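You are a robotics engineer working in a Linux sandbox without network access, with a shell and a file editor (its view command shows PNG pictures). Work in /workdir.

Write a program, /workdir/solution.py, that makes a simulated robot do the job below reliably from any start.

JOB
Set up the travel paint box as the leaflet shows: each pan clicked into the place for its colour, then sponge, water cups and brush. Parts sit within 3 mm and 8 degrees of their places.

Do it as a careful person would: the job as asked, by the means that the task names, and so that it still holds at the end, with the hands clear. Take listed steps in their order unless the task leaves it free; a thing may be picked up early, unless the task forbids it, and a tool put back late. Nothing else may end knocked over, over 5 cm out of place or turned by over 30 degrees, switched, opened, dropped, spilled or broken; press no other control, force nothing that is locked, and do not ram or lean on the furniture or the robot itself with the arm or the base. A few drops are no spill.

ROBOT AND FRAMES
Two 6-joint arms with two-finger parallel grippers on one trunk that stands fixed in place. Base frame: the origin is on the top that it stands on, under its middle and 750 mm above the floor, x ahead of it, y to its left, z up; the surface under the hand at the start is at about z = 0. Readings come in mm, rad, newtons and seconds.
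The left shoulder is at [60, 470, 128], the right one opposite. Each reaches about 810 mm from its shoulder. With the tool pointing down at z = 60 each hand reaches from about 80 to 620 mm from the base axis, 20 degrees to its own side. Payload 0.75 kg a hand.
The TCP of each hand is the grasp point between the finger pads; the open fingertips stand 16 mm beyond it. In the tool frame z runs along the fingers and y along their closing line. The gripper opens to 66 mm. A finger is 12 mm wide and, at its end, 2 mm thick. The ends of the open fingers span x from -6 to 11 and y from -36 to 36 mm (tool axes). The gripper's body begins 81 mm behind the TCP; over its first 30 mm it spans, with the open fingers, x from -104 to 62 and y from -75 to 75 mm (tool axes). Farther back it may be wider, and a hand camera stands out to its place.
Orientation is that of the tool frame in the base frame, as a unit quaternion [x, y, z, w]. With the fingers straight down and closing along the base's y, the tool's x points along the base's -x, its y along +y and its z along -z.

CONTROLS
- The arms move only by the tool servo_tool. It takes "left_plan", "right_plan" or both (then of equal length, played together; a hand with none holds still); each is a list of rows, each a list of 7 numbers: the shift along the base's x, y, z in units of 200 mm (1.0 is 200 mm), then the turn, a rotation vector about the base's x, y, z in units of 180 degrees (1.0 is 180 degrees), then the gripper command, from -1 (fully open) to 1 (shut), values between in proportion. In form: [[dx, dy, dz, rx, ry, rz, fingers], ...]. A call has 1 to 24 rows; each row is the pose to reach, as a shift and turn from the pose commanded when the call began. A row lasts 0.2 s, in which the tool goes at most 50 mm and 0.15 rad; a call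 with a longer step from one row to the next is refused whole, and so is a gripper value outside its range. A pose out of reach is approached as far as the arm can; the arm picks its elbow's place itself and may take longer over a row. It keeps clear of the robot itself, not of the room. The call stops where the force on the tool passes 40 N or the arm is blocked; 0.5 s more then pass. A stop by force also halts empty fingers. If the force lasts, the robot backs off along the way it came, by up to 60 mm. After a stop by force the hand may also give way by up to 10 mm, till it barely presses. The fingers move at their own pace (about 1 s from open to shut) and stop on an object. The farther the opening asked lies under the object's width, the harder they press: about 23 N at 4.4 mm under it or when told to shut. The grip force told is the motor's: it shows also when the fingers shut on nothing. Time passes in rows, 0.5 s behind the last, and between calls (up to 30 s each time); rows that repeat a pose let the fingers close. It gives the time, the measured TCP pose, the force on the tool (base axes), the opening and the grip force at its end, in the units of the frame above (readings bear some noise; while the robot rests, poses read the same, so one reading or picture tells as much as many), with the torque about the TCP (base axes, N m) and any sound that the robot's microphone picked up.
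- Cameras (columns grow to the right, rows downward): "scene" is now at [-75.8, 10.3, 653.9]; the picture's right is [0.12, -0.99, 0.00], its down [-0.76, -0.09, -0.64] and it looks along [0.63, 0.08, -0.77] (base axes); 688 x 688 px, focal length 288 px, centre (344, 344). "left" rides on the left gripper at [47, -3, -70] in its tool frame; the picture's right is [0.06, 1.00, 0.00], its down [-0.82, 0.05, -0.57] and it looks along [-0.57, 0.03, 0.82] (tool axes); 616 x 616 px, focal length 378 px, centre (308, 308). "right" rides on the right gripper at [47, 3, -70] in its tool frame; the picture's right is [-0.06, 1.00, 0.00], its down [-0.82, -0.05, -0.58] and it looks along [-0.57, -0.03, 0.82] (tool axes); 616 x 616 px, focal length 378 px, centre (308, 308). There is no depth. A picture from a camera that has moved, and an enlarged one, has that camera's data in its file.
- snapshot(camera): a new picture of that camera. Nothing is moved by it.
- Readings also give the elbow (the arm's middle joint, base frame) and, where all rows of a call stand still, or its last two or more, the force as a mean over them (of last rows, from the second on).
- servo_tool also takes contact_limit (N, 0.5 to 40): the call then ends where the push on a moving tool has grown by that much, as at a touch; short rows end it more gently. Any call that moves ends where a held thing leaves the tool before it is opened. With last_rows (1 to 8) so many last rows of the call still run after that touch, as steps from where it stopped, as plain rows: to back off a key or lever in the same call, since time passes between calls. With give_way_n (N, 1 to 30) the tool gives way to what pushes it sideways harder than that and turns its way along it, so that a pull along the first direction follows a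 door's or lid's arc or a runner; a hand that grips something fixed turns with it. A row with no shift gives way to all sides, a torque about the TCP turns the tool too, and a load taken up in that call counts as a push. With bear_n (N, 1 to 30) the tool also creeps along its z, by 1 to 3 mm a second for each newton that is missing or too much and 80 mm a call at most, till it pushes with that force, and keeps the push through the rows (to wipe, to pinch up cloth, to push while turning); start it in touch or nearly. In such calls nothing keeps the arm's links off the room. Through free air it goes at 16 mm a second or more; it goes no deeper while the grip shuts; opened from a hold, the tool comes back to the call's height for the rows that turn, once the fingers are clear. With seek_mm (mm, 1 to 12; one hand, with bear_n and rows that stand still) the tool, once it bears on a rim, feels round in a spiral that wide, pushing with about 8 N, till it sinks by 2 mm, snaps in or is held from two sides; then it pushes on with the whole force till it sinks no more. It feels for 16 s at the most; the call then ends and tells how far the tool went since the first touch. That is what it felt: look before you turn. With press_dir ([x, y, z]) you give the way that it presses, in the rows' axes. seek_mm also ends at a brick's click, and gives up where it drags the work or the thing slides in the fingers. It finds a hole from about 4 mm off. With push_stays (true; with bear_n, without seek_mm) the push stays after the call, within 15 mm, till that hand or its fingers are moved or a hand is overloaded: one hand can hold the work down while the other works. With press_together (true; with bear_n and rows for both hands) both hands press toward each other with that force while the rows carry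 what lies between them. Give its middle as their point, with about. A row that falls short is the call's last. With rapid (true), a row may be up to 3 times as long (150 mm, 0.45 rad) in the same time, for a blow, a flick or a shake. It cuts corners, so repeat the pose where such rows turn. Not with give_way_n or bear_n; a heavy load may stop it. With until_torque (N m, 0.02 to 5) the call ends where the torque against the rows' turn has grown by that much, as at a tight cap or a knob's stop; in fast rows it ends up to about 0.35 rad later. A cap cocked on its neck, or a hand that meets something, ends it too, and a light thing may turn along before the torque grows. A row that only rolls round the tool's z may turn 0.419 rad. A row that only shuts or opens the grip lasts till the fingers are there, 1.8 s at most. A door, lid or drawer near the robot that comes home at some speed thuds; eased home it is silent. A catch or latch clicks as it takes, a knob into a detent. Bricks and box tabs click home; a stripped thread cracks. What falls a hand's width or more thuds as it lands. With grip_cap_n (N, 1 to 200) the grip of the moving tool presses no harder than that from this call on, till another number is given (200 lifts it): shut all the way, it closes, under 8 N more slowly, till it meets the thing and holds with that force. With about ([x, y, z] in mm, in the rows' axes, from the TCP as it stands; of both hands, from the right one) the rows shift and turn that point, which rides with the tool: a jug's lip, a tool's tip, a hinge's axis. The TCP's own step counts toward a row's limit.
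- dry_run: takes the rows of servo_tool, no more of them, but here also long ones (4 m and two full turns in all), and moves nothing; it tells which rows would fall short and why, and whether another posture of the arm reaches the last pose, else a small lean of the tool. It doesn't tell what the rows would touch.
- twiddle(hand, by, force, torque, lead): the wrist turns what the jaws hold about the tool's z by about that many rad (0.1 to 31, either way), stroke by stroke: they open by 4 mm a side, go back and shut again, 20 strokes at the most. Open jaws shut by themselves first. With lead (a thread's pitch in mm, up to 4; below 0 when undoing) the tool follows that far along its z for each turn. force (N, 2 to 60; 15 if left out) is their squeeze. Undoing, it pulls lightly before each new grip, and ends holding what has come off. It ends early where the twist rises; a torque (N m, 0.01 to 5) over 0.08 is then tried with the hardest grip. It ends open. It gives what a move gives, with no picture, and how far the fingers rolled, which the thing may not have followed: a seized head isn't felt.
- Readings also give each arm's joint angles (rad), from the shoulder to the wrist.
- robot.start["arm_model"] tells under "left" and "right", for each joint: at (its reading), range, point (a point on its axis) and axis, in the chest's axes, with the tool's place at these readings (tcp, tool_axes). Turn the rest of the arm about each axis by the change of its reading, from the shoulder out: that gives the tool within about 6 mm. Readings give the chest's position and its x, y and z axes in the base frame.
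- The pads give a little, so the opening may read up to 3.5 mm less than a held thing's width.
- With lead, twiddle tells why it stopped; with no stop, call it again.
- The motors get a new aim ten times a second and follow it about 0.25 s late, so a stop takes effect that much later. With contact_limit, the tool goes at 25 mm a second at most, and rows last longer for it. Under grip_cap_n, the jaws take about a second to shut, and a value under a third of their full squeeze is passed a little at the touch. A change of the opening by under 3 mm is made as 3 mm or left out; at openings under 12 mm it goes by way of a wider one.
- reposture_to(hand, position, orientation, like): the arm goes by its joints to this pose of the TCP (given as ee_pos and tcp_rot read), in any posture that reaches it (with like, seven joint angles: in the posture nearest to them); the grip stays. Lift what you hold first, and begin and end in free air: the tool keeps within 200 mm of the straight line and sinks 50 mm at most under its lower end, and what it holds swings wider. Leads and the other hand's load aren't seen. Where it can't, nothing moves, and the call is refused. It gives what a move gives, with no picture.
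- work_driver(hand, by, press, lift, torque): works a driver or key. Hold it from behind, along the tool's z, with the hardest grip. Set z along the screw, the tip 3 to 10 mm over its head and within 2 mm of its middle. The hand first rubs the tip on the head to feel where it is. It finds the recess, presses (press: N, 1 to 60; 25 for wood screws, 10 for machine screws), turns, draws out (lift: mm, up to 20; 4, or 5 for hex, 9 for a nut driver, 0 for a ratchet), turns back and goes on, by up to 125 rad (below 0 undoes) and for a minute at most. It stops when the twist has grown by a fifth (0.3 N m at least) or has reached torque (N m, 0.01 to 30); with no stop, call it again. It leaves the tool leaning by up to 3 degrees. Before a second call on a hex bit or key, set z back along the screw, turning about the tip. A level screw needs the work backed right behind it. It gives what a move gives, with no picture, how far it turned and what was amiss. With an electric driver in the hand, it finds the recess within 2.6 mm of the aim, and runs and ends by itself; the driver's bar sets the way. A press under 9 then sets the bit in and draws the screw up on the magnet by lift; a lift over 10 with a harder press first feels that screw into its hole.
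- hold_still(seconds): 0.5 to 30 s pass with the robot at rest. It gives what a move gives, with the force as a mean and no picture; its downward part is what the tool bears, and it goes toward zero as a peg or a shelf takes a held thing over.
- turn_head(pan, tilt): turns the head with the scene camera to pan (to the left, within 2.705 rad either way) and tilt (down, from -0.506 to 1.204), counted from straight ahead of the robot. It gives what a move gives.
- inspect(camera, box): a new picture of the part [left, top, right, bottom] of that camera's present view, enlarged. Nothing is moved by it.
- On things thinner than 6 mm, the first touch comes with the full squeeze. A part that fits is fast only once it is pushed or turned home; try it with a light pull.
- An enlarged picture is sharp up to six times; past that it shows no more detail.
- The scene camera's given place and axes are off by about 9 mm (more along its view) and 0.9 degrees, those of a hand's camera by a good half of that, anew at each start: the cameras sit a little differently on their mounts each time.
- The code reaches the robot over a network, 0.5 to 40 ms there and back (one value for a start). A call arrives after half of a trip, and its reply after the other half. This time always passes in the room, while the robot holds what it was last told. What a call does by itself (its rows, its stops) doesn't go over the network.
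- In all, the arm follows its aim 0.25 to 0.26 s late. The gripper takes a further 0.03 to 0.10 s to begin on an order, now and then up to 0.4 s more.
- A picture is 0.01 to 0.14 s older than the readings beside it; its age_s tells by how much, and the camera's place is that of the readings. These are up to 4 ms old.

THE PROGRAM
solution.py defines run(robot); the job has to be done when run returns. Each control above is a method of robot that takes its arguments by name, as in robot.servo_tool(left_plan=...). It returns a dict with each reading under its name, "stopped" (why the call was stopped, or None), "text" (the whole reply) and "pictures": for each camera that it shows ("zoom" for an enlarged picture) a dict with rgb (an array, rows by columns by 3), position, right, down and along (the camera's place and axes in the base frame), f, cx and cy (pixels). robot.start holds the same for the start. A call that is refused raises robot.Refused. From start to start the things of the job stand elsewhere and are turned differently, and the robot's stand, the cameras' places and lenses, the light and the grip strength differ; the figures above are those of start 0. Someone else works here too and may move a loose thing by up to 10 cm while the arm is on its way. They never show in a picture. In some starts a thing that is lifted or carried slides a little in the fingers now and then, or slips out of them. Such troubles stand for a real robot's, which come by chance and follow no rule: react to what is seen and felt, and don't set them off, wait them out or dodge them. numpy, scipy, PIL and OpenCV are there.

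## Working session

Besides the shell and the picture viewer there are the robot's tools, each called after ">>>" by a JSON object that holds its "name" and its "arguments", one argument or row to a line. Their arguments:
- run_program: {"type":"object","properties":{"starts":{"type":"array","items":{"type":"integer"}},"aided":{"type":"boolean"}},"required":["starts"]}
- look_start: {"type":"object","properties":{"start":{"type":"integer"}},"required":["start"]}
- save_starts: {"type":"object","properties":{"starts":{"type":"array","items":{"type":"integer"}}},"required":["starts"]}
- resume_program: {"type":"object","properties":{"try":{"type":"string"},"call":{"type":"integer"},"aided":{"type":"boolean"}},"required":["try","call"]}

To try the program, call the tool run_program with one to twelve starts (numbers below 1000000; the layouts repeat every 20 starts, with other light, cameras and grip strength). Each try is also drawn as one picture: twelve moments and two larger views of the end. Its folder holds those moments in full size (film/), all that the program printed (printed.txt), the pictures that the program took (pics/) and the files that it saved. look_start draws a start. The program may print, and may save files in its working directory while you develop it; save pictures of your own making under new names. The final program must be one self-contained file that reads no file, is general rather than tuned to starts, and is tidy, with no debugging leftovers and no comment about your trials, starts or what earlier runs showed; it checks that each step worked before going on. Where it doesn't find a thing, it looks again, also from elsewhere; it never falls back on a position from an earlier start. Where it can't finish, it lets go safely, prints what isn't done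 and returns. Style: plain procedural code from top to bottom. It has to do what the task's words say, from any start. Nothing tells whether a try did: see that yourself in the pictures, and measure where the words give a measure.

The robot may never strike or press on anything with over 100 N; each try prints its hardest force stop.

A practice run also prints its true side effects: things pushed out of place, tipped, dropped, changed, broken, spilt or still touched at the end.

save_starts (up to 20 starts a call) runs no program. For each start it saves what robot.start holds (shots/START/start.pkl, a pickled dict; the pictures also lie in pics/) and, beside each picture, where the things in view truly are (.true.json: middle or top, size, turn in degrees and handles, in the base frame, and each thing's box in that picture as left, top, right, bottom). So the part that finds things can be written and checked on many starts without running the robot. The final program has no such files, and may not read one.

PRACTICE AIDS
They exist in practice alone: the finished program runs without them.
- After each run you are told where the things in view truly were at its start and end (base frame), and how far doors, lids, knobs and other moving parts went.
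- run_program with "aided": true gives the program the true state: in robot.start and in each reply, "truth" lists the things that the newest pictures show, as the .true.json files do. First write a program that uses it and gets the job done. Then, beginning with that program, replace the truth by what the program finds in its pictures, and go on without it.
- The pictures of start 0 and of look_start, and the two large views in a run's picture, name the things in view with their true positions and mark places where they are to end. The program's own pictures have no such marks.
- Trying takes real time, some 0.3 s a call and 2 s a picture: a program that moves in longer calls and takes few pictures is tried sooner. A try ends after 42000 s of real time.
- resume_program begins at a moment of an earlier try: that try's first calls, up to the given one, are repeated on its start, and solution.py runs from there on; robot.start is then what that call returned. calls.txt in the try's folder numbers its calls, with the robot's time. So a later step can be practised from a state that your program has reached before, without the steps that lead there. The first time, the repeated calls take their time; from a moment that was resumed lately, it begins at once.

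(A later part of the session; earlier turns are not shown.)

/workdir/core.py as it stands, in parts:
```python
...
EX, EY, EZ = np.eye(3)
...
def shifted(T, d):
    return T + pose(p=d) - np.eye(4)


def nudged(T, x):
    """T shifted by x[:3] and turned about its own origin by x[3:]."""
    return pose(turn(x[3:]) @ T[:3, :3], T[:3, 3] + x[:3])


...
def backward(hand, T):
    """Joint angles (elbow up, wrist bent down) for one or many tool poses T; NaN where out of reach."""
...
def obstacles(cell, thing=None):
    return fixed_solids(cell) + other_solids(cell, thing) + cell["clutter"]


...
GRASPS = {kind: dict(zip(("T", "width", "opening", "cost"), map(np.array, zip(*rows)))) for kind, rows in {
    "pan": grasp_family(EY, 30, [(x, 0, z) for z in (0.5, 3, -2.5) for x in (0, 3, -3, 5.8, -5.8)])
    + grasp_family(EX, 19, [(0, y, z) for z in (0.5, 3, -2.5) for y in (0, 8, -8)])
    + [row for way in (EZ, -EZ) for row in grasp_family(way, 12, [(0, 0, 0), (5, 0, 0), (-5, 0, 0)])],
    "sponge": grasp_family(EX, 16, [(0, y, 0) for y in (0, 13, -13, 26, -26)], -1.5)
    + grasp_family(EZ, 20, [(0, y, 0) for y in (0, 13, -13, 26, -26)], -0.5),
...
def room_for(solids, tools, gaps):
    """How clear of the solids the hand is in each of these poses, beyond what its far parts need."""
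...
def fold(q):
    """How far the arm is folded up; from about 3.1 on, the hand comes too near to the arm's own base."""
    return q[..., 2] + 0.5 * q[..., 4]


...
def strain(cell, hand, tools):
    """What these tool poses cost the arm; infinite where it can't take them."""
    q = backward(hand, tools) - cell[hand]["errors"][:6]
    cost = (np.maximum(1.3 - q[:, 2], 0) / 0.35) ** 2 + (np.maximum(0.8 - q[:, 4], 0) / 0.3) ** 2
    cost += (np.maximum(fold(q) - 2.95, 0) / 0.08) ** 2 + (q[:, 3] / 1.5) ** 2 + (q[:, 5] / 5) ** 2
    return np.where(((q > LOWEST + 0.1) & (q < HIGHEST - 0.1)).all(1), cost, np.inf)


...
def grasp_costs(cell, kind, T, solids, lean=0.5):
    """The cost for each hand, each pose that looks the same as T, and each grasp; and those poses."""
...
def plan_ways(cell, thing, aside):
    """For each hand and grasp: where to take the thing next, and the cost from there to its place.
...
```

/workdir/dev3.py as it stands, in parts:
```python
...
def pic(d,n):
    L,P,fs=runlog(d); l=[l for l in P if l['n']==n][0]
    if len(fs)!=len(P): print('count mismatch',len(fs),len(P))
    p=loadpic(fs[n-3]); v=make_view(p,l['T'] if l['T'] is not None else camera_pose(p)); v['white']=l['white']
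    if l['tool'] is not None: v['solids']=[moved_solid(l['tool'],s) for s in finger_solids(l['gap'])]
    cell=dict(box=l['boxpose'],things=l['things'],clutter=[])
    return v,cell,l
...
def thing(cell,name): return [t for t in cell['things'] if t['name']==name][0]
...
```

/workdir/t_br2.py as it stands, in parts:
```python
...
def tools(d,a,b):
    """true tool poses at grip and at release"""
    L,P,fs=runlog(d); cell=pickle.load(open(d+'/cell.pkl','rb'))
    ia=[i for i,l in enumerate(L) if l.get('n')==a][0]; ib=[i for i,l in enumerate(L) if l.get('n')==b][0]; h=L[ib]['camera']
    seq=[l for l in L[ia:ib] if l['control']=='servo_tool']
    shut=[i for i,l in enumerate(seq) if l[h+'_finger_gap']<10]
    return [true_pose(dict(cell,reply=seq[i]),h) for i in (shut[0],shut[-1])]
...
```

>>> {"name": "run_program", "arguments": {
  "starts": [105,108,117,116,62,125]
}}

```text
start 105: the program ran to its end; ended at 908 s after 453 calls; force stops 0; side effects: none; picture: runs/023_start105/film.png
truly, at the start (base frame, mm): firm sponge block middle [452.0, 314.0, 23.0], turned -150.0 degrees; small water cup middle [404.0, -52.0, 27.0], turned -92.0 degrees; small water cup middle [353.0, -189.0, 27.0], turned 68.0 degrees; short travel brush middle [466.0, -122.0, 28.0], turned -90.0 degrees; white full pan middle [237.0, -88.0, 19.0], turned -44.0 degrees; yellow full pan middle [211.0, 289.0, 19.0], turned 79.0 degrees; orange full pan middle [420.0, -233.0, 6.0], turned -101.0 degrees; red full pan middle [341.0, 287.0, 19.0], turned 86.0 degrees; pink full pan middle [178.0, 105.0, 12.0], turned -90.0 degrees; purple full pan middle [383.0, -118.0, 19.0], turned -38.0 degrees; blue full pan middle [199.0, 159.0, 19.0], turned -112.0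 degrees; teal full pan middle [521.0, -160.0, 19.0], turned 74.0 degrees; green full pan middle [285.0, -95.0, 19.0], turned -55.0 degrees; brown full pan middle [181.0, 385.0, 6.0], turned -179.0 degrees; grey full pan middle [177.0, 208.0, 12.0], turned 124.0 degrees; black full pan middle [292.0, -227.0, 15.0], turned -26.0 degrees
truly, at the end (base frame, mm): firm sponge block middle [291.0, 186.0, 25.0], turned 90.0 degrees; small water cup middle [264.0, -1.0, 30.0], turned -74.0 degrees; small water cup middle [317.0, -1.0, 30.0], turned 113.0 degrees; short travel brush middle [291.0, 94.0, 30.0], turned -90.0 degrees; white full pan middle [318.0, 153.0, 21.0], turned 91.0 degrees; yellow full pan middle [318.0, 130.0, 21.0], turned 90.0 degrees; orange full pan middle [318.0, 108.0, 21.0], turned -90.0 degrees; red full pan middle [318.0, 85.0, 21.0], turned 90.0 degrees; pink full pan middle [318.0, 62.0, 21.0], turned -90.0 degrees; purple full pan middle [318.0, 39.0, 21.0], turned -90.0 degrees; blue full pan middle [264.0, 153.0, 21.0], turned -90.0 degrees; teal full pan middle [264.0, 130.0, 21.0], turned 90.0 degrees; green full pan middle [264.0, 108.0, 21.0], turned 90.0 degrees; brown full pan middle [264.0, 85.0, 21.0], turned 90.0 degrees; grey full pan middle [264.0, 62.0, 21.0], turned 90.0 degrees; black full pan middle [264.0, 39.0, 21.0], turned 90.0 degrees
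The paint box is set up.
calls 448 real 881 cpu 114

start 108: the program ran to its end; ended at 904 s after 452 calls; force stops 0; side effects: none; picture: runs/023_start108/film.png
truly, at the start (base frame, mm): firm sponge block middle [169.0, 204.0, 8.0], turned -167.0 degrees; small water cup middle [406.0, -255.0, 27.0], turned -61.0 degrees; small water cup middle [535.0, -299.0, 27.0], turned -126.0 degrees; short travel brush middle [467.0, -222.0, 28.0], turned -90.0 degrees; white full pan middle [268.0, -197.0, 19.0], turned -123.0 degrees; yellow full pan middle [387.0, 154.0, 19.0], turned 161.0 degrees; orange full pan middle [379.0, -328.0, 14.0], turned -180.0 degrees; red full pan middle [307.0, 259.0, 19.0], turned -165.0 degrees; pink full pan middle [181.0, 315.0, 6.0], turned 148.0 degrees; purple full pan middle [330.0, -209.0, 19.0], turned 15.0 degrees; blue full pan middle [389.0, 296.0, 19.0], turned -174.0 degrees; teal full pan middle [183.0, -330.0, 6.0], turned -135.0 degrees; green full pan middle [200.0, -245.0, 19.0], turned -36.0 degrees; brown full pan middle [479.0, 227.0, 19.0], turned 18.0 degrees; grey full pan middle [466.0, 278.0, 19.0], turned 152.0 degrees; black full pan middle [206.0, -173.0, 19.0], turned -105.0 degrees
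truly, at the end (base frame, mm): firm sponge block middle [292.0, 85.0, 25.0], turned -90.0 degrees; small water cup middle [265.0, -102.0, 30.0], turned -40.0 degrees; small water cup middle [319.0, -102.0, 30.0], turned -39.0 degrees; short travel brush middle [292.0, -7.0, 30.0], turned -90.0 degrees; white full pan middle [319.0, 52.0, 21.0], turned 90.0 degrees; yellow full pan middle [319.0, 29.0, 21.0], turned 90.0 degrees; orange full pan middle [319.0, 6.0, 21.0], turned -90.0 degrees; red full pan middle [319.0, -17.0, 21.0], turned 91.0 degrees; pink full pan middle [319.0, -40.0, 21.0], turned -90.0 degrees; purple full pan middle [319.0, -62.0, 21.0], turned -90.0 degrees; blue full pan middle [265.0, 52.0, 21.0], turned 90.0 degrees; teal full pan middle [265.0, 29.0, 21.0], turned 90.0 degrees; green full pan middle [265.0, 6.0, 21.0], turned -90.0 degrees; brown full pan middle [265.0, -17.0, 21.0], turned 90.0 degrees; grey full pan middle [265.0, -40.0, 21.0], turned 90.0 degrees; black full pan middle [265.0, -62.0, 21.0], turned -90.0 degrees
The paint box is set up.
calls 446 real 841 cpu 90

start 117: the program ran to its end; ended at 939 s after 484 calls; force stops 0; side effects: none; picture: runs/023_start117/film.png
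truly, at the start (base frame, mm): firm sponge block middle [356.0, 375.0, 23.0], turned 166.0 degrees; small water cup middle [379.0, -123.0, 27.0], turned -142.0 degrees; small water cup middle [202.0, -180.0, 27.0], turned 78.0 degrees; short travel brush middle [466.0, -122.0, 28.0], turned -90.0 degrees; white full pan middle [259.0, -73.0, 19.0], turned 172.0 degrees; yellow full pan middle [170.0, 276.0, 10.0], turned -150.0 degrees; orange full pan middle [310.0, -142.0, 19.0], turned -162.0 degrees; red full pan middle [408.0, 346.0, 19.0], turned -57.0 degrees; pink full pan middle [506.0, 333.0, 19.0], turned -135.0 degrees; purple full pan middle [551.0, -184.0, 19.0], turned -141.0 degrees; blue full pan middle [411.0, 406.0, 15.0], turned -41.0 degrees; teal full pan middle [421.0, -213.0, 19.0], turned 93.0 degrees; green full pan middle [184.0, 91.0, 14.0], turned -89.0 degrees; brown full pan middle [214.0, 327.0, 19.0], turned -178.0 degrees; grey full pan middle [179.0, 177.0, 13.0], turned -114.0 degrees; black full pan middle [292.0, -206.0, 19.0], turned -37.0 degrees
truly, at the end (base frame, mm): firm sponge block middle [293.0, 185.0, 25.0], turned -90.0 degrees; small water cup middle [265.0, -1.0, 30.0], turned -142.0 degrees; small water cup middle [319.0, -1.0, 30.0], turned 94.0 degrees; short travel brush middle [292.0, 93.0, 30.0], turned -90.0 degrees; white full pan middle [319.0, 153.0, 21.0], turned -91.0 degrees; yellow full pan middle [319.0, 130.0, 21.0], turned 90.0 degrees; orange full pan middle [319.0, 107.0, 21.0], turned 90.0 degrees; red full pan middle [319.0, 84.0, 21.0], turned -90.0 degrees; pink full pan middle [319.0, 62.0, 21.0], turned 90.0 degrees; purple full pan middle [319.0, 39.0, 21.0], turned -90.0 degrees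; blue full pan middle [265.0, 153.0, 21.0], turned -90.0 degrees; teal full pan middle [265.0, 130.0, 21.0], turned -90.0 degrees; green full pan middle [265.0, 107.0, 21.0], turned -90.0 degrees; brown full pan middle [265.0, 84.0, 21.0], turned -90.0 degrees; grey full pan middle [265.0, 62.0, 21.0], turned -90.0 degrees; black full pan middle [265.0, 39.0, 21.0], turned 90.0 degrees
The paint box is set up.
calls 478 real 904 cpu 112

start 116: the program ran to its end; ended at 896 s after 445 calls; force stops 0; side effects: none; picture: runs/023_start116/film.png
truly, at the start (base frame, mm): firm sponge block middle [333.0, 307.0, 20.0], turned -125.0 degrees; small water cup middle [509.0, -267.0, 27.0], turned -113.0 degrees; small water cup middle [152.0, -152.0, 17.0], turned -85.0 degrees; short travel brush middle [466.0, -222.0, 28.0], turned -90.0 degrees; white full pan middle [193.0, -60.0, 19.0], turned 119.0 degrees; yellow full pan middle [232.0, 241.0, 19.0], turned 144.0 degrees; orange full pan middle [396.0, -325.0, 16.0], turned 27.0 degrees; red full pan middle [421.0, 276.0, 19.0], turned 23.0 degrees; pink full pan middle [382.0, 223.0, 19.0], turned 47.0 degrees; purple full pan middle [226.0, -308.0, 19.0], turned 113.0 degrees; blue full pan middle [443.0, 130.0, 19.0], turned -61.0 degrees; teal full pan middle [322.0, -269.0, 19.0], turned -143.0 degrees; green full pan middle [405.0, -185.0, 19.0], turned 45.0 degrees; brown full pan middle [464.0, 237.0, 19.0], turned 11.0 degrees; grey full pan middle [320.0, 154.0, 19.0], turned 47.0 degrees; black full pan middle [224.0, -260.0, 19.0], turned 153.0 degrees
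truly, at the end (base frame, mm): firm sponge block middle [293.0, 85.0, 25.0], turned -90.0 degrees; small water cup middle [319.0, -101.0, 30.0], turned -172.0 degrees; small water cup middle [265.0, -101.0, 30.0], turned -50.0 degrees; short travel brush middle [292.0, -6.0, 30.0], turned -90.0 degrees; white full pan middle [319.0, 52.0, 21.0], turned 90.0 degrees; yellow full pan middle [319.0, 30.0, 21.0], turned 90.0 degrees; orange full pan middle [319.0, 7.0, 21.0], turned -90.0 degrees; red full pan middle [319.0, -16.0, 21.0], turned -90.0 degrees; pink full pan middle [319.0, -39.0, 21.0], turned 90.0 degrees; purple full pan middle [319.0, -62.0, 21.0], turned 90.0 degrees; blue full pan middle [265.0, 53.0, 21.0], turned -90.0 degrees; teal full pan middle [265.0, 30.0, 21.0], turned -90.0 degrees; green full pan middle [265.0, 7.0, 21.0], turned 89.0 degrees; brown full pan middle [265.0, -16.0, 21.0], turned 90.0 degrees; grey full pan middle [265.0, -39.0, 21.0], turned 90.0 degrees; black full pan middle [265.0, -61.0, 21.0], turned 90.0 degrees
The paint box is set up.
calls 443 real 810 cpu 75

start 62: the program ran to its end; ended at 925 s after 469 calls; force stops 0; side effects: none; picture: runs/023_start62/film.png
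truly, at the start (base frame, mm): firm sponge block middle [367.0, 395.0, 23.0], turned 68.0 degrees; small water cup middle [199.0, -102.0, 27.0], turned -96.0 degrees; small water cup middle [268.0, -70.0, 27.0], turned 75.0 degrees; short travel brush middle [466.0, -122.0, 28.0], turned -90.0 degrees; white full pan middle [318.0, -196.0, 19.0], turned 6.0 degrees; yellow full pan middle [480.0, 328.0, 19.0], turned -98.0 degrees; orange full pan middle [544.0, -161.0, 19.0], turned 118.0 degrees; red full pan middle [203.0, 368.0, 19.0], turned -18.0 degrees; pink full pan middle [195.0, 37.0, 19.0], turned -6.0 degrees; purple full pan middle [386.0, -209.0, 19.0], turned -127.0 degrees; blue full pan middle [196.0, 267.0, 19.0], turned 73.0 degrees; teal full pan middle [370.0, -150.0, 19.0], turned 3.0 degrees; green full pan middle [205.0, -209.0, 19.0], turned -116.0 degrees; brown full pan middle [451.0, 391.0, 19.0], turned 67.0 degrees; grey full pan middle [420.0, 348.0, 19.0], turned -97.0 degrees; black full pan middle [175.0, -53.0, 10.0], turned 145.0 degrees
truly, at the end (base frame, mm): firm sponge block middle [294.0, 185.0, 25.0], turned 90.0 degrees; small water cup middle [322.0, -1.0, 30.0], turned -95.0 degrees; small water cup middle [268.0, -1.0, 30.0], turned 118.0 degrees; short travel brush middle [294.0, 93.0, 30.0], turned -90.0 degrees; white full pan middle [321.0, 153.0, 21.0], turned -90.0 degrees; yellow full pan middle [321.0, 130.0, 21.0], turned -90.0 degrees; orange full pan middle [321.0, 107.0, 21.0], turned 90.0 degrees; red full pan middle [321.0, 84.0, 21.0], turned -89.0 degrees; pink full pan middle [321.0, 62.0, 21.0], turned -90.0 degrees; purple full pan middle [321.0, 39.0, 21.0], turned -90.0 degrees; blue full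 pan middle [267.0, 153.0, 21.0], turned 90.0 degrees; teal full pan middle [267.0, 130.0, 21.0], turned -90.0 degrees; green full pan middle [267.0, 107.0, 21.0], turned 90.0 degrees; brown full pan middle [267.0, 84.0, 21.0], turned 90.0 degrees; grey full pan middle [267.0, 61.0, 21.0], turned -90.0 degrees; black full pan middle [267.0, 39.0, 21.0], turned 90.0 degrees
The paint box is set up.
calls 465 real 887 cpu 110

start 125: the program ran to its end; ended at 1006 s after 523 calls; force stops 0; side effects: none; picture: runs/023_start125/film.png
truly, at the start (base frame, mm): firm sponge block middle [452.0, 314.0, 23.0], turned -150.0 degrees; small water cup middle [404.0, -52.0, 27.0], turned -92.0 degrees; small water cup middle [353.0, -189.0, 27.0], turned 68.0 degrees; short travel brush middle [466.0, -122.0, 28.0], turned -90.0 degrees; white full pan middle [237.0, -88.0, 19.0], turned -44.0 degrees; yellow full pan middle [211.0, 289.0, 19.0], turned 79.0 degrees; orange full pan middle [420.0, -233.0, 6.0], turned -101.0 degrees; red full pan middle [341.0, 287.0, 19.0], turned 86.0 degrees; pink full pan middle [178.0, 105.0, 12.0], turned -90.0 degrees; purple full pan middle [383.0, -118.0, 19.0], turned -38.0 degrees; blue full pan middle [199.0, 159.0, 19.0], turned -112.0 degrees; teal full pan middle [521.0, -160.0, 19.0], turned 74.0 degrees; green full pan middle [285.0, -95.0, 19.0], turned -55.0 degrees; brown full pan middle [181.0, 385.0, 6.0], turned -179.0 degrees; grey full pan middle [177.0, 208.0, 12.0], turned 124.0 degrees; black full pan middle [292.0, -227.0, 15.0], turned -26.0 degrees
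truly, at the end (base frame, mm): firm sponge block middle [293.0, 186.0, 25.0], turned 90.0 degrees; small water cup middle [264.0, -1.0, 30.0], turned -64.0 degrees; small water cup middle [319.0, -1.0, 30.0], turned 112.0 degrees; short travel brush middle [293.0, 95.0, 30.0], turned -90.0 degrees; white full pan middle [319.0, 153.0, 21.0], turned 90.0 degrees; yellow full pan middle [319.0, 130.0, 21.0], turned 90.0 degrees; orange full pan middle [319.0, 107.0, 21.0], turned -91.0 degrees; red full pan middle [319.0, 84.0, 21.0], turned 90.0 degrees; pink full pan middle [319.0, 61.0, 21.0], turned -91.0 degrees; purple full pan middle [319.0, 39.0, 21.0], turned -90.0 degrees; blue full pan middle [265.0, 153.0, 21.0], turned -90.0 degrees; teal full pan middle [265.0, 130.0, 21.0], turned 90.0 degrees; green full pan middle [265.0, 107.0, 21.0], turned 89.0 degrees; brown full pan middle [265.0, 84.0, 21.0], turned 90.0 degrees; grey full pan middle [265.0, 62.0, 21.0], turned 90.0 degrees; black full pan middle [265.0, 39.0, 21.0], turned 90.0 degrees
The paint box is set up.
calls 445 real 1017 cpu 231
```

```bash
cd /workdir && export OMP_NUM_THREADS=1 OPENBLAS_NUM_THREADS=1; cat > t_lg.py <<'E'
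import glob,re,sys,numpy as np
np.set_printoptions(linewidth=200,suppress=True,precision=1)
A=[]
for d in sorted(sum([glob.glob('runs/%s_*'%r) for r in sys.argv[1:]],[])):
    for l in open(d+'/trace.txt'):
        if 'LETGO' in l:
            R=[[float(x) for x in p.split()[1::2]] for p in l.split('LETGO')[1].split('|')]
            if len(R)!=3 or R[2][3]>.9 or R[2][0]<-1.2: print(d[5:],l.strip())
            if len(R)>=3: A.append(np.ravel(R[:3]))
A=np.array(A); print(len(A))
for n,c in (('F before',1),('dz eased',4),('F eased',5),('dz opened',8),('F opened',9),('ff',11)): print(n,np.percentile(A[:,c],[0,5,25,50,75,95,100]))
E
python t_lg.py 023; python summ.py 023 | cut -c1-200; cat runs/023_*/trace.txt | grep "stop at" | sort | uniq -c
```

```text
111
F before [ 2.8  4.3  6.7  8.7 10.  12.4 14.2]
dz eased [-0.3 -0.2  0.   0.1  0.2  1.5  1.8]
F eased [-2.1 -1.2 -0.1  1.4  3.2  4.8  6.1]
dz opened [-1.  -0.2  0.1  0.2  0.4  1.4  2.1]
F opened [-1.8 -1.3 -0.8 -0.4  0.2  0.7  1.4]
ff [0.  0.  0.  0.1 0.1 0.2 0.3]
===== runs/023_start105 The paint box is set up. | calls 448 real 881 cpu 114
   white True picks=1 pickfail=1 lowers=2 notthere=1 search=1 pics ['57']
   brown True picks=2 lowers=3 pics ['76']
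   == CHECK clicks 12 loose 3 unseated=1 pics []
   == CHECK clicks 12 loose 1 unseated=1 pics []
   brush True picks=2 lowers=4 unseated=3 pics ['119']
   == CHECK clicks 12 loose 0 unseated=1 pics []
===== runs/023_start108 The paint box is set up. | calls 446 real 841 cpu 90
   orange True picks=2 lowers=3 pics ['52']
   sponge True picks=2 lowers=3 pics ['97']
   == CHECK clicks 12 loose 3 unseated=1 pics []
   == CHECK clicks 12 loose 1 unseated=1 pics []
   == CHECK clicks 12 loose 0 unseated=1 pics []
===== runs/023_start116 The paint box is set up. | calls 443 real 810 cpu 75
   == CHECK clicks 12 loose 4 unseated=2 pics ['93']
   == CHECK clicks 12 loose 3 unseated=1 pics ['100']
   front cup True picks=2 lowers=3 pics ['105']
   == CHECK clicks 12 loose 1 unseated=2 pics ['113']
   == CHECK clicks 12 loose 0 unseated=1 pics ['120']
===== runs/023_start117 The paint box is set up. | calls 478 real 904 cpu 112
   purple True picks=2 lowers=3 pics ['32']
   yellow True picks=3 lowers=4 pics ['45']
   green True picks=2 lowers=3 pics ['92']
   sponge True picks=1 pickfail=1 lowers=2 unseated=2 pics ['106']
   == CHECK clicks 12 loose 3 unseated=1 pics []
   == CHECK clicks 12 loose 1 unseated=1 pics []
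   brush True picks=1 pickfail=1 lowers=2 notthere=1 search=1 pics ['122']
   == CHECK clicks 12 loose 0 unseated=1 pics []
===== runs/023_start125 The paint box is set up. | calls 445 real 1017 cpu 231
   orange True picks=2 lowers=4 spot=1 lowfail=1 pics ['50']
   brown False pickfail=1 denied=30 pics ['69']
   brown False pickfail=1 denied=41 pics ['91']
   == CHECK clicks 11 loose 4 unseated=1 pics []
   == CHECK clicks 11 loose 2 unseated=1 pics []
   brush True picks=1 pickfail=1 lowers=2 notthere=1 search=1 pics ['107']
   == CHECK clicks 11 loose 1 unseated=1 pics []
   brown True picks=2 lowers=3 pics ['121']
   == CHECK clicks 12 loose 0 unseated=1 pics []
===== runs/023_start62 The paint box is set up. | calls 465 real 887 cpu 110
   orange True picks=2 lowers=3 pics ['52']
   white True picks=2 lowers=3 pics ['59']
   black True picks=3 lowers=4 pics ['67']
   == CHECK clicks 12 loose 3 unseated=1 pics []
   == CHECK clicks 12 loose 1 unseated=1 pics []
   brush True picks=1 pickfail=1 lowers=2 notthere=1 search=1 pics ['119']
   == CHECK clicks 12 loose 0 unseated=1 pics []
      6       stop at -0.5
     11       stop at -1.0
     87       stop at -1.5
      3       stop at 0.0
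      3       stop at 0.5
      1       stop at 1.0
      2       stop at 1.5
      2       stop at 2.0
      1       stop at 2.5
```

```bash
cd /workdir && grep -v "      box \[\|clutter\|seated? .* True" runs/023_start125/trace.txt | awk '/plan brown/{f=1} f{print} /INSTALL brown/{f=0}' | cut -c1-170 | uniq -c | awk 'NR<=50 || /PICK|plan|INSTALL|look/' | head -90
```

```text
      1  plan brown  cpu 6 call 229 t=471
      1         travel left True [ 0.5 -1.   0.4  0.1 -0.1 -0.2]
      1     look pic 69 brown moved [ 2.9 -1.1 -0.7 -0.1 -1.4 -0.2] at [181.9 386.5   5.4] tilt 1 share 0.77 len 182 col 0.08
      1         not allowed [182.5 386.5  23.5] [-9.9 -0.1  1.6]
      1         not allowed [185.  386.5  22.2] [-9.5 -0.1  3.3]
      1         not allowed [183.1 386.5  24.3] [ 8.7  0.1 -4.8]
      1   PICK brown FAILED
      1  plan brown  cpu 6 call 232 t=484
      1         not allowed [182.5 386.5  23.5] [-9.9 -0.1  1.6]
      1         not allowed [185.  386.5  22.2] [-9.5 -0.1  3.3]
      1         not allowed [183.1 386.5  24.3] [ 8.7  0.1 -4.8]
      1  plan brown  cpu 5 call 232 t=484
      1         not allowed [182.5 386.5  23.5] [-9.9 -0.1  1.6]
      1         not allowed [185.  386.5  22.2] [-9.5 -0.1  3.3]
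      1         not allowed [183.1 386.5  24.3] [ 8.7  0.1 -4.8]
      1  plan brown  cpu 5 call 232 t=484
      1         not allowed [182.5 386.5  23.5] [-9.9 -0.1  1.6]
      1         not allowed [185.  386.5  22.2] [-9.5 -0.1  3.3]
      1         not allowed [183.1 386.5  24.3] [ 8.7  0.1 -4.8]
      1  plan brown  cpu 5 call 232 t=484
      1         not allowed [182.5 386.5  23.5] [-9.9 -0.1  1.6]
      1         not allowed [185.  386.5  22.2] [-9.5 -0.1  3.3]
      1         not allowed [183.1 386.5  24.3] [ 8.7  0.1 -4.8]
      1  plan brown  cpu 5 call 232 t=484
      1         not allowed [182.5 386.5  23.5] [-9.9 -0.1  1.6]
      1         not allowed [185.  386.5  22.2] [-9.5 -0.1  3.3]
      1         not allowed [183.1 386.5  24.3] [ 8.7  0.1 -4.8]
      1  plan brown  cpu 5 call 232 t=484
      1         not allowed [182.5 386.5  23.5] [-9.9 -0.1  1.6]
      1         not allowed [185.  386.5  22.2] [-9.5 -0.1  3.3]
      1         not allowed [183.1 386.5  24.3] [ 8.7  0.1 -4.8]
      1  plan brown  cpu 5 call 232 t=484
      1         not allowed [182.5 386.5  23.5] [-9.9 -0.1  1.6]
      1         not allowed [185.  386.5  22.2] [-9.5 -0.1  3.3]
      1         not allowed [183.1 386.5  24.3] [ 8.7  0.1 -4.8]
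      1  plan brown  cpu 5 call 232 t=484
      1         not allowed [182.5 386.5  23.5] [-9.9 -0.1  1.6]
      1         not allowed [185.  386.5  22.2] [-9.5 -0.1  3.3]
      1         not allowed [183.1 386.5  24.3] [ 8.7  0.1 -4.8]
      1  plan brown  cpu 6 call 232 t=484
      1         not allowed [182.5 386.5  23.5] [-9.9 -0.1  1.6]
      1         not allowed [185.  386.5  22.2] [-9.5 -0.1  3.3]
      1         not allowed [183.1 386.5  24.3] [ 8.7  0.1 -4.8]
      1 == INSTALL brown False cpu 55 real 580
      1  plan brown  cpu 7 call 322 t=695
      1         not allowed [182.5 386.5  23.5] [-9.9 -0.1  1.6]
      1         travel left True [-0.6  0.  -0.1 -0.1 -0.3 -0.1]
      1     look pic 91 brown moved [ 0.3  0.  -1.   0.4 -3.8  0.1] at [182.1 386.5   4.5] tilt 5 share 0.85 len 155 col 0.03
      1         not allowed [181.5 386.4  22.6] [-10.   -0.1   0.9]
      1         not allowed [186.9 386.5  21.6] [-9.7 -0.1  2.6]
      1   PICK brown FAILED
      1  plan brown  cpu 7 call 324 t=706
      1  plan brown  cpu 7 call 324 t=706
      1  plan brown  cpu 6 call 324 t=706
      1  plan brown  cpu 6 call 324 t=706
      1  plan brown  cpu 6 call 324 t=706
      1  plan brown  cpu 6 call 324 t=706
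      1  plan brown  cpu 6 call 324 t=706
      1  plan brown  cpu 6 call 324 t=706
      1  plan brown  cpu 6 call 324 t=706
      1 == INSTALL brown False cpu 65 real 814
      1  plan brown  cpu 7 call 407 t=917
      1     look pic 121 brown moved [ 1.8 -1.3 -0.5 -0.2 -1.   0. ] at [181.  386.5   5.3] tilt 1 share 0.71 len 181 col 0.18
      1   PICK brown left w30 o43 tilt 29>30 [122.9  53.3   6. ] gap 29.3
      1     look pic 123 brown moved [   0.2   -0.3    0.1    1.5   -1.1 -179.9] at [123.5  53.    5.3] tilt 1 share 0.75 len 235 col 0.20
      1  plan brown  cpu 7 call 421 t=954
      1     look pic 124 brown moved [ -0.1   0.2  -0.2  -0.7   0.4 179.6] at [123.4  53.2   5.1] tilt 0 share 0.90 len 241 col 0.22
      1   PICK brown left w30 o37 tilt 0>0 final gap 29.3
      1     look pic 127 brown SEATED
      1     look pic 128 brown SEATED
      1 == INSTALL brown True cpu 17 real 1014
```

```bash
cd /workdir && awk '/plan sponge/{f=1} f{print} /INSTALL sponge/{exit}' runs/023_start117/trace.txt | grep -v "      box \[" | cut -c1-170 | head -40; awk '/plan brush/{f=1} f{print} /INSTALL brush/{exit}' runs/023_start105/trace.txt | grep -v "      box \[\|travel\|gap " | cut -c1-150
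```

```text
 plan sponge  cpu 0 call 392 t=797
        travel left True [ 0.4  0.6 -0.5  0.1 -0.   0.3]
    look pic 106 sponge moved [  1.2  -1.6   0.8   2.3  -0.7 180. ] at [353.5 374.6  24.2] tilt 0 share 0.90 len 172 col 0.09
        gap 29 -> 29.0 0.1
        move True [ 0.1 -0.3 -0.  -0.   0.   0.1] F [ 0.7 -0.6  1.9] z 42
        gap 0 -> 12.2 5.0
        move True [ 0.3  0.3 -0.6 -0.1 -0.2  0.2] F [ 0.2  0.5 -2.3] z 67
  PICK sponge left w16 o29 tilt 0>0 final gap 12.2
        travel left True [ 1.1  1.5 -0.4 -0.1  0.1 -0.3]
    held pic 107 [ 0.3 -0.  -1.4 -0.   0.1 -0.1] share 0.95 len 113 gap 12.2
        move True [-0.  -0.1 -0.4 -0.   0.1 -0.2] F [ 0.4 -0.5  1.4] z 53
    held pic 108 [ 0.4  0.  -1.1  0.  -0.5 -0.1] share 0.95 len 116 gap 12.2
      stop at -1.5
        move True [-0.2 -0.7  2.6 -0.2 -0.1 -0. ] F [-1.   0.2  7.2] z 39
        gap 22 -> 22.4 0.1
        move True [-0.2 -0.5  0.   0.2  0.3 -0.1] F [ 0.7  0.  -2.2] z 77
      LETGO dz 0.0 F 7.2 gap 12.2 ff 5.2 | dz 0.0 F 0.3 gap 12.2 ff 5.9 | dz 0.1 F -1.1 gap 22.4 ff 0.1
      seated? sponge False [-0.8 -0.4  2.4 -1.  -2.5 -0.4] share 0.91 len 173 col 0.06
    look pic 109 sponge moved [  -0.9    0.4    2.4    2.  -179.5    1.6] at [289.8 184.1  27.6] tilt 0 share 0.82 len 173 col 0.07
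        travel left True [-0.6 -0.8  1.2  0.  -0.1 -0.3]
      seated? sponge False [ 0.6 -0.3  1.3 -1.9  1.4 -0.5] share 0.91 len 181 col 0.09
    look pic 110 sponge moved [ 0.4  1.4  1.3 -1.3  0.1 -0. ] at [290.2 185.4  28.9] tilt 2 share 0.82 len 245 col 0.06
 plan sponge  cpu 0 call 411 t=830
        travel left True [-0.7 -0.3 -1.7  0.   0.3  0.3]
      seated? sponge True [ 0.3  0.2  2.   1.  -0.9 -0.1] share 0.94 len 161 col 0.04
    look pic 111 sponge SEATED
  PICK sponge FAILED
== INSTALL sponge True cpu 2 real 821
 plan brush  cpu 0 call 409 t=836
    look pic 119 brush moved [-1.1 -0.2 -1.7  0.5 -0.   0.3] at [ 460.5 -125.7   26.5] tilt 90 share 0.67 len 242 col 0.12
        move True [ 0.2  0.4  0.5 -0.3  0.  -0. ] F [ 0.9 -0.6  0.6] z 40
        move True [ 0.6  0.1  1.3 -0.1 -0.1 -0.1] F [ 3.5  1.6 -1. ] z 65
        move True [-0.4  0.6 -0.5 -0.3 -0.1  0.1] F [-0.9  0.3  2.4] z 55
      stop at -1.5
        move True [-0.   0.9  1.9  0.3  0.   0. ] F [-0.8  1.4 10.7] z 39
        move True [0.1 0.9 0.1 0.2 0.  0.2] F [ 0.6  2.5 -1.6] z 77
      seated? brush False [ 0.3  2.2  0.   0.9 -0.   0.1] share 0.71 len 245 col 0.20
    look pic 122 brush moved [  0.8   1.4  -0.5   1.4 179.8   2.3] at [289.1  96.3  30.4] tilt 89 share 0.67 len 242 col 0.20
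      seated? brush False [ 0.3  2.5 -0.  -0.5  0.  -0.2] share 0.71 len 256 col 0.16
    look pic 123 brush moved [-0.3  1.  -0.5 -1.6 -0.2 -0.5] at [288.8  97.3  29.9] tilt 91 share 0.67 len 242 col 0.16
 plan brush  cpu 0 call 429 t=876
      seated? brush False [ 0.3  2.5  0.   0.7 -0.   0. ] share 0.79 len 261 col 0.14
    look pic 124 brush moved [ 0.2 -0.2  0.2  1.  -0.1  0.2] at [289.   97.1  30.1] tilt 90 share 0.67 len 242 col 0.14
        move True [-0.  -0.7  0.2  0.   0.1  0.1] F [-0.5 -0.5  0.9] z 43
        move True [-0.1 -0.2  0.6  0.1  0.  -0.1] F [ 0.5 -0.9 -1.5] z 68
        move True [ 0.1  0.2 -0.8 -0.  -0.  -0.1] F [ 0.2 -0.8  0.8] z 54
      stop at -1.5
        move True [ 0.  -0.9  0.4 -0.3 -0.  -0. ] F [ 0.7 -0.7  2.9] z 43
        move True [-0.   0.2 -0.8  0.2  0.1  0.1] F [ 0.5  0.  -2.4] z 78
      seated? brush True [-0.1 -1.2  0.   0.7 -0.  -0. ] share 0.79 len 259 col 0.16
    look pic 127 brush SEATED
== INSTALL brush True cpu 2 real 877
```

```bash
cd /workdir && export OMP_NUM_THREADS=1 OPENBLAS_NUM_THREADS=1; cat > t_den.py <<'E'
from dev3 import *
d='runs/023_start125'; c=pickle.load(open(d+'/cell.pkl','rb'))
for n in(70,92,122):
    v,cell,l=pic(d,n); cell.update(left=c['left'],right=c['right']); th=thing(cell,'brown')
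    if n==122: th['T']=nudged(thing(pic(d,121)[1],'brown')['T'],np.array([1.8,-1.3,-.5,0,-.017,0]))
    print('pic',n,th['T'][:3,3],th['T'][:3,:3].ravel())
    ways=plan_ways(cell,th,False); G=GRASPS['pan']
    costs,eq=grasp_costs(cell,'pan',th['T'],obstacles(cell,th)); tools=eq[:,None]@G['T']
    ok=np.argwhere(np.isfinite(costs[0])); print(' finite grasps',len(ok),'with a way',sum(np.isfinite(ways['cost'][0,g]) for e,g in ok))
    e,g=np.nonzero((tools[...,2,2]<-.3)&(np.abs(tools[...,2,1])<.6)); T=tools[e,g]
    st=strain(cell,'left',T); sr=strain(cell,'left',shifted(T,45*EZ)); S=obstacles(cell,th); q=backward('left',T)
    rooms=np.array([room_for([s],T,G['opening'][g]) for s in S])
    for i in np.argsort(-rooms.min(0)):
        if np.isfinite(st[i]+sr[i]) and rooms[:,i].min()>-2.0 and G['cost'][g[i]]<.5 or np.isfinite(costs[0,e[i],g[i]]+ways['cost'][0,g[i]]) : print('   w',G['width'][g[i]],'o',G['opening'][g[i]],'gc %.1f'%G['cost'][g[i]],'x',T[i,:3,0],'z',T[i,:3,2],'strain %.1f %.1f'%(st[i],sr[i]),'fold %.2f'%fold(q[i]),'room %.1f'%rooms[:,i].min(),'by',rooms[:,i].argmin(),'way %.1f'%ways['cost'][0,g[i]])
E
timeout 200 python t_den.py | head -80; timeout 100 python dev3.py 023_start125 69 91 121
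```

```text
pic 70 [181.87 386.52   5.43] [ 1.   -0.01 -0.02  0.01  1.   -0.    0.02  0.    1.  ]
 finite grasps 18 with a way 18
   w 30 o 37 gc 2.0 x [-0.99 -0.01  0.16] z [-0.16 -0.   -0.99] strain 6.1 7.8 fold 3.14 room 2.9 by 1 way 8.2
   w 30 o 43 gc 1.2 x [-0.99 -0.01  0.16] z [-0.16 -0.   -0.99] strain 6.1 7.8 fold 3.14 room 2.9 by 1 way 7.4
   w 30 o 37 gc 2.0 x [-0.95 -0.01  0.33] z [-0.33 -0.   -0.95] strain 4.2 6.0 fold 3.10 room 1.3 by 1 way 8.6
   w 30 o 43 gc 1.2 x [-0.95 -0.01  0.33] z [-0.33 -0.   -0.95] strain 4.2 6.0 fold 3.10 room 1.3 by 1 way 7.8
   w 30 o 37 gc 1.8 x [-0.99 -0.01  0.16] z [-0.16 -0.   -0.99] strain 6.0 7.8 fold 3.14 room 0.7 by 1 way 8.0
   w 30 o 43 gc 1.0 x [-0.99 -0.01  0.16] z [-0.16 -0.   -0.99] strain 6.0 7.8 fold 3.14 room 0.7 by 1 way 7.2
   w 30 o 37 gc 2.1 x [-0.99 -0.01  0.16] z [-0.16 -0.   -0.99] strain 5.8 7.8 fold 3.13 room 0.5 by 1 way 8.4
   w 30 o 43 gc 1.3 x [-0.99 -0.01  0.16] z [-0.16 -0.   -0.99] strain 5.8 7.8 fold 3.13 room 0.5 by 1 way 7.6
   w 30 o 37 gc 1.3 x [-0.99 -0.01  0.16] z [-0.16 -0.   -0.99] strain 5.7 7.3 fold 3.13 room 0.1 by 1 way 7.5
   w 30 o 37 gc 2.0 x [ 0.87  0.01 -0.48] z [-0.48 -0.   -0.87] strain 4.2 6.2 fold 3.10 room 0.1 by 1 way 9.5
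   w 30 o 43 gc 1.2 x [ 0.87  0.01 -0.48] z [-0.48 -0.   -0.87] strain 4.2 6.2 fold 3.10 room 0.1 by 1 way 8.7
   w 30 o 43 gc 0.5 x [-0.99 -0.01  0.16] z [-0.16 -0.   -0.99] strain 5.7 7.3 fold 3.13 room 0.1 by 1 way 6.7
   w 30 o 37 gc 1.1 x [-0.99 -0.01  0.16] z [-0.16 -0.   -0.99] strain 5.5 7.3 fold 3.13 room 0.1 by 1 way 7.3
   w 30 o 43 gc 0.3 x [-0.99 -0.01  0.16] z [-0.16 -0.   -0.99] strain 5.5 7.3 fold 3.13 room 0.0 by 1 way 6.5
   w 30 o 37 gc 1.3 x [ 0.87  0.01 -0.48] z [-0.48 -0.   -0.87] strain 3.8 5.7 fold 3.09 room -0.2 by 1 way 8.7
   w 30 o 43 gc 0.5 x [ 0.87  0.01 -0.48] z [-0.48 -0.   -0.87] strain 3.8 5.7 fold 3.09 room -0.2 by 1 way 7.9
   w 30 o 37 gc 1.8 x [ 0.87  0.01 -0.48] z [-0.48 -0.   -0.87] strain 4.1 6.1 fold 3.09 room -0.3 by 1 way 9.3
   w 30 o 43 gc 1.0 x [ 0.87  0.01 -0.48] z [-0.48 -0.   -0.87] strain 4.1 6.1 fold 3.09 room -0.3 by 1 way 8.5
   w 30 o 43 gc 0.5 x [-0.95 -0.01  0.33] z [-0.33 -0.   -0.95] strain 3.8 5.5 fold 3.10 room -0.6 by 1 way 7.0
   w 30 o 43 gc 0.2 x [-1.   -0.01 -0.02] z [ 0.02  0.   -1.  ] strain 7.5 9.1 fold 3.16 room -0.7 by 1 way 6.3
   w 30 o 43 gc 0.5 x [-0.87 -0.01  0.48] z [-0.48 -0.   -0.87] strain 2.5 4.2 fold 3.07 room -1.1 by 1 way 7.7
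   w 30 o 43 gc 0.3 x [-0.95 -0.01  0.33] z [-0.33 -0.   -0.95] strain 3.7 5.4 fold 3.09 room -1.1 by 1 way 6.9
   w 30 o 43 gc 0.2 x [-0.99 -0.01  0.16] z [-0.16 -0.   -0.99] strain 5.1 6.7 fold 3.12 room -1.2 by 1 way 6.4
   w 30 o 43 gc 0.0 x [-1.   -0.01 -0.02] z [ 0.02  0.   -1.  ] strain 7.4 9.1 fold 3.16 room -1.3 by 1 way 6.1
   w 30 o 43 gc 0.2 x [-0.95 -0.01  0.33] z [-0.33 -0.   -0.95] strain 3.4 5.0 fold 3.09 room -1.6 by 1 way 6.8
pic 92 [182.13 386.53   4.48] [ 1.   -0.01 -0.08  0.01  1.   -0.01  0.08  0.01  1.  ]
 finite grasps 24 with a way 24
   w 30 o 37 gc 2.0 x [-1.   -0.01  0.09] z [-0.09  0.01 -1.  ] strain 6.9 8.6 fold 3.15 room 2.4 by 1 way 10.1
   w 30 o 43 gc 1.2 x [-1.   -0.01  0.09] z [-0.09  0.01 -1.  ] strain 6.9 8.6 fold 3.15 room 2.4 by 1 way 9.3
   w 30 o 37 gc 1.8 x [-1.   -0.01  0.09] z [-0.09  0.01 -1.  ] strain 6.7 8.6 fold 3.15 room 1.6 by 1 way 9.9
   w 30 o 43 gc 1.0 x [-1.   -0.01  0.09] z [-0.09  0.01 -1.  ] strain 6.7 8.6 fold 3.15 room 1.5 by 1 way 9.1
   w 30 o 37 gc 1.3 x [-1.   -0.01  0.09] z [-0.09  0.01 -1.  ] strain 6.4 8.1 fold 3.14 room 1.1 by 1 way 9.3
   w 30 o 43 gc 0.5 x [-1.   -0.01  0.09] z [-0.09  0.01 -1.  ] strain 6.4 8.1 fold 3.14 room 1.1 by 1 way 8.5
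   w 30 o 37 gc 2.1 x [-1.   -0.01  0.09] z [-0.09  0.01 -1.  ] strain 6.4 8.5 fold 3.14 room 0.9 by 0 way 10.2
   w 30 o 43 gc 1.3 x [-1.   -0.01  0.09] z [-0.09  0.01 -1.  ] strain 6.4 8.5 fold 3.14 room 0.9 by 0 way 9.4
   w 30 o 37 gc 2.0 x [-0.97 -0.01  0.26] z [-0.26  0.   -0.97] strain 4.8 6.5 fold 3.11 room 0.6 by 1 way 10.4
   w 30 o 43 gc 1.2 x [-0.97 -0.01  0.26] z [-0.26  0.   -0.97] strain 4.8 6.5 fold 3.11 room 0.6 by 1 way 9.6
   w 30 o 37 gc 1.8 x [ 0.91  0.01 -0.42] z [-0.42  0.   -0.91] strain 4.5 6.5 fold 3.10 room 0.4 by 26 way 11.2
   w 30 o 43 gc 1.0 x [ 0.91  0.01 -0.42] z [-0.42  0.   -0.91] strain 4.5 6.5 fold 3.10 room 0.4 by 26 way 10.4
   w 30 o 37 gc 1.3 x [-0.97 -0.01  0.26] z [-0.26  0.   -0.97] strain 4.3 6.0 fold 3.11 room 0.3 by 1 way 9.7
   w 30 o 43 gc 0.5 x [-0.97 -0.01  0.26] z [-0.26  0.   -0.97] strain 4.3 6.0 fold 3.11 room 0.2 by 1 way 8.9
   w 30 o 43 gc 1.2 x [ 0.91  0.01 -0.42] z [-0.42  0.   -0.91] strain 4.7 6.7 fold 3.11 room 0.2 by 26 way 10.6
   w 30 o 37 gc 2.0 x [ 0.91  0.01 -0.42] z [-0.42  0.   -0.91] strain 4.7 6.7 fold 3.11 room 0.2 by 26 way 11.4
   w 30 o 37 gc 1.8 x [-0.97 -0.01  0.26] z [-0.26  0.   -0.97] strain 4.6 6.5 fold 3.11 room 0.1 by 1 way 10.2
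   w 30 o 37 gc 1.1 x [-1.   -0.01  0.09] z [-0.09  0.01 -1.  ] strain 6.2 8.0 fold 3.14 room 0.1 by 1 way 9.1
   w 30 o 43 gc 0.3 x [-1.   -0.01  0.09] z [-0.09  0.01 -1.  ] strain 6.2 8.0 fold 3.14 room 0.1 by 1 way 8.3
   w 30 o 43 gc 1.0 x [-0.97 -0.01  0.26] z [-0.26  0.   -0.97] strain 4.6 6.5 fold 3.11 room 0.1 by 1 way 9.4
   w 30 o 37 gc 2.0 x [ 0.82  0.01 -0.58] z [-0.58  0.   -0.82] strain 3.3 5.3 fold 3.08 room -0.1 by 1 way 12.2
   w 30 o 43 gc 1.2 x [ 0.82  0.01 -0.58] z [-0.58  0.   -0.82] strain 3.3 5.3 fold 3.08 room -0.2 by 1 way 11.4
   w 30 o 37 gc 1.3 x [ 0.91  0.01 -0.42] z [-0.42  0.   -0.91] strain 4.3 6.2 fold 3.10 room -0.5 by 1 way 10.6
   w 30 o 43 gc 0.5 x [ 0.91  0.01 -0.42] z [-0.42  0.   -0.91] strain 4.3 6.2 fold 3.10 room -0.5 by 1 way 9.8
   w 30 o 43 gc 0.2 x [-1.   -0.01  0.09] z [-0.09  0.01 -1.  ] strain 5.8 7.4 fold 3.13 room -0.7 by 1 way 8.3
   w 30 o 43 gc 0.5 x [-0.91 -0.01  0.42] z [-0.42  0.   -0.91] strain 2.8 4.6 fold 3.07 room -1.2 by 1 way 9.5
   w 30 o 43 gc 0.3 x [-0.97 -0.01  0.26] z [-0.26  0.   -0.97] strain 4.2 6.0 fold 3.10 room -1.7 by 1 way 8.7
pic 122 [180.93 386.53   5.3 ] [ 1.   -0.01 -0.01  0.01  1.   -0.    0.01  0.    1.  ]
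 finite grasps 56 with a way 56
   w 30 o 37 gc 2.0 x [-0.99 -0.01  0.16] z [-0.16  0.   -0.99] strain 6.2 7.9 fold 3.14 room 4.5 by 1 way 16.5
   w 30 o 37 gc 1.8 x [-0.99 -0.01  0.16] z [-0.16  0.   -0.99] strain 6.0 7.9 fold 3.14 room 4.5 by 1 way 16.3
   w 30 o 43 gc 1.2 x [-0.99 -0.01  0.16] z [-0.16  0.   -0.99] strain 6.2 7.9 fold 3.14 room 4.4 by 1 way 15.7
   w 30 o 43 gc 1.0 x [-0.99 -0.01  0.16] z [-0.16  0.   -0.99] strain 6.0 7.9 fold 3.14 room 4.4 by 1 way 15.5
   w 30 o 37 gc 2.0 x [ 0.87  0.01 -0.49] z [-0.49 -0.   -0.87] strain 4.3 6.3 fold 3.10 room 3.4 by 1 way 17.8
   w 30 o 43 gc 1.2 x [ 0.87  0.01 -0.49] z [-0.49 -0.   -0.87] strain 4.3 6.3 fold 3.10 room 3.4 by 1 way 17.0
   w 30 o 37 gc 2.0 x [-0.94 -0.01  0.33] z [-0.33 -0.   -0.94] strain 4.3 6.1 fold 3.11 room 3.2 by 1 way 16.9
   w 30 o 43 gc 1.2 x [-0.94 -0.01  0.33] z [-0.33 -0.   -0.94] strain 4.3 6.1 fold 3.11 room 3.1 by 1 way 16.1
   w 30 o 37 gc 1.3 x [-0.99 -0.01  0.16] z [-0.16  0.   -0.99] strain 5.7 7.4 fold 3.13 room 3.1 by 1 way 15.8
   w 30 o 43 gc 0.5 x [-0.99 -0.01  0.16] z [-0.16  0.   -0.99] strain 5.7 7.4 fold 3.13 room 3.1 by 1 way 15.0
   w 30 o 37 gc 1.8 x [-0.94 -0.01  0.33] z [-0.33 -0.   -0.94] strain 4.1 6.0 fold 3.10 room 2.4 by 1 way 16.7
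   w 30 o 43 gc 1.0 x [-0.94 -0.01  0.33] z [-0.33 -0.   -0.94] strain 4.1 6.0 fold 3.10 room 2.4 by 1 way 15.9
   w 30 o 37 gc 2.0 x [-0.87 -0.01  0.49] z [-0.49 -0.   -0.87] strain 2.8 4.7 fold 3.07 room 2.2 by 1 way 17.5
   w 30 o 43 gc 1.2 x [-0.87 -0.01  0.49] z [-0.49 -0.   -0.87] strain 2.8 4.7 fold 3.07 room 2.1 by 1 way 16.7
   w 30 o 37 gc 2.1 x [-0.99 -0.01  0.16] z [-0.16  0.   -0.99] strain 5.8 7.9 fold 3.13 room 1.8 by 1 way 16.7
   w 30 o 43 gc 1.3 x [-0.99 -0.01  0.16] z [-0.16  0.   -0.99] strain 5.8 7.9 fold 3.13 room 1.8 by 1 way 15.9
   w 30 o 37 gc 1.1 x [-0.99 -0.01  0.16] z [-0.16  0.   -0.99] strain 5.6 7.3 fold 3.13 room 1.7 by 1 way 15.6
   w 30 o 37 gc 1.3 x [-0.99 -0.01  0.16] z [-0.16  0.   -0.99] strain 5.4 7.3 fold 3.13 room 1.6 by 1 way 15.9
   w 30 o 43 gc 0.3 x [-0.99 -0.01  0.16] z [-0.16  0.   -0.99] strain 5.6 7.3 fold 3.13 room 1.6 by 1 way 14.8
   w 30 o 43 gc 0.5 x [-0.99 -0.01  0.16] z [-0.16  0.   -0.99] strain 5.4 7.3 fold 3.13 room 1.5 by 1 way 15.1
   w 30 o 37 gc 1.3 x [-0.94 -0.01  0.33] z [-0.33 -0.   -0.94] strain 3.9 5.6 fold 3.10 room 1.2 by 1 way 16.1
   w 30 o 43 gc 0.5 x [-0.94 -0.01  0.33] z [-0.33 -0.   -0.94] strain 3.9 5.6 fold 3.10 room 1.2 by 1 way 15.3
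```

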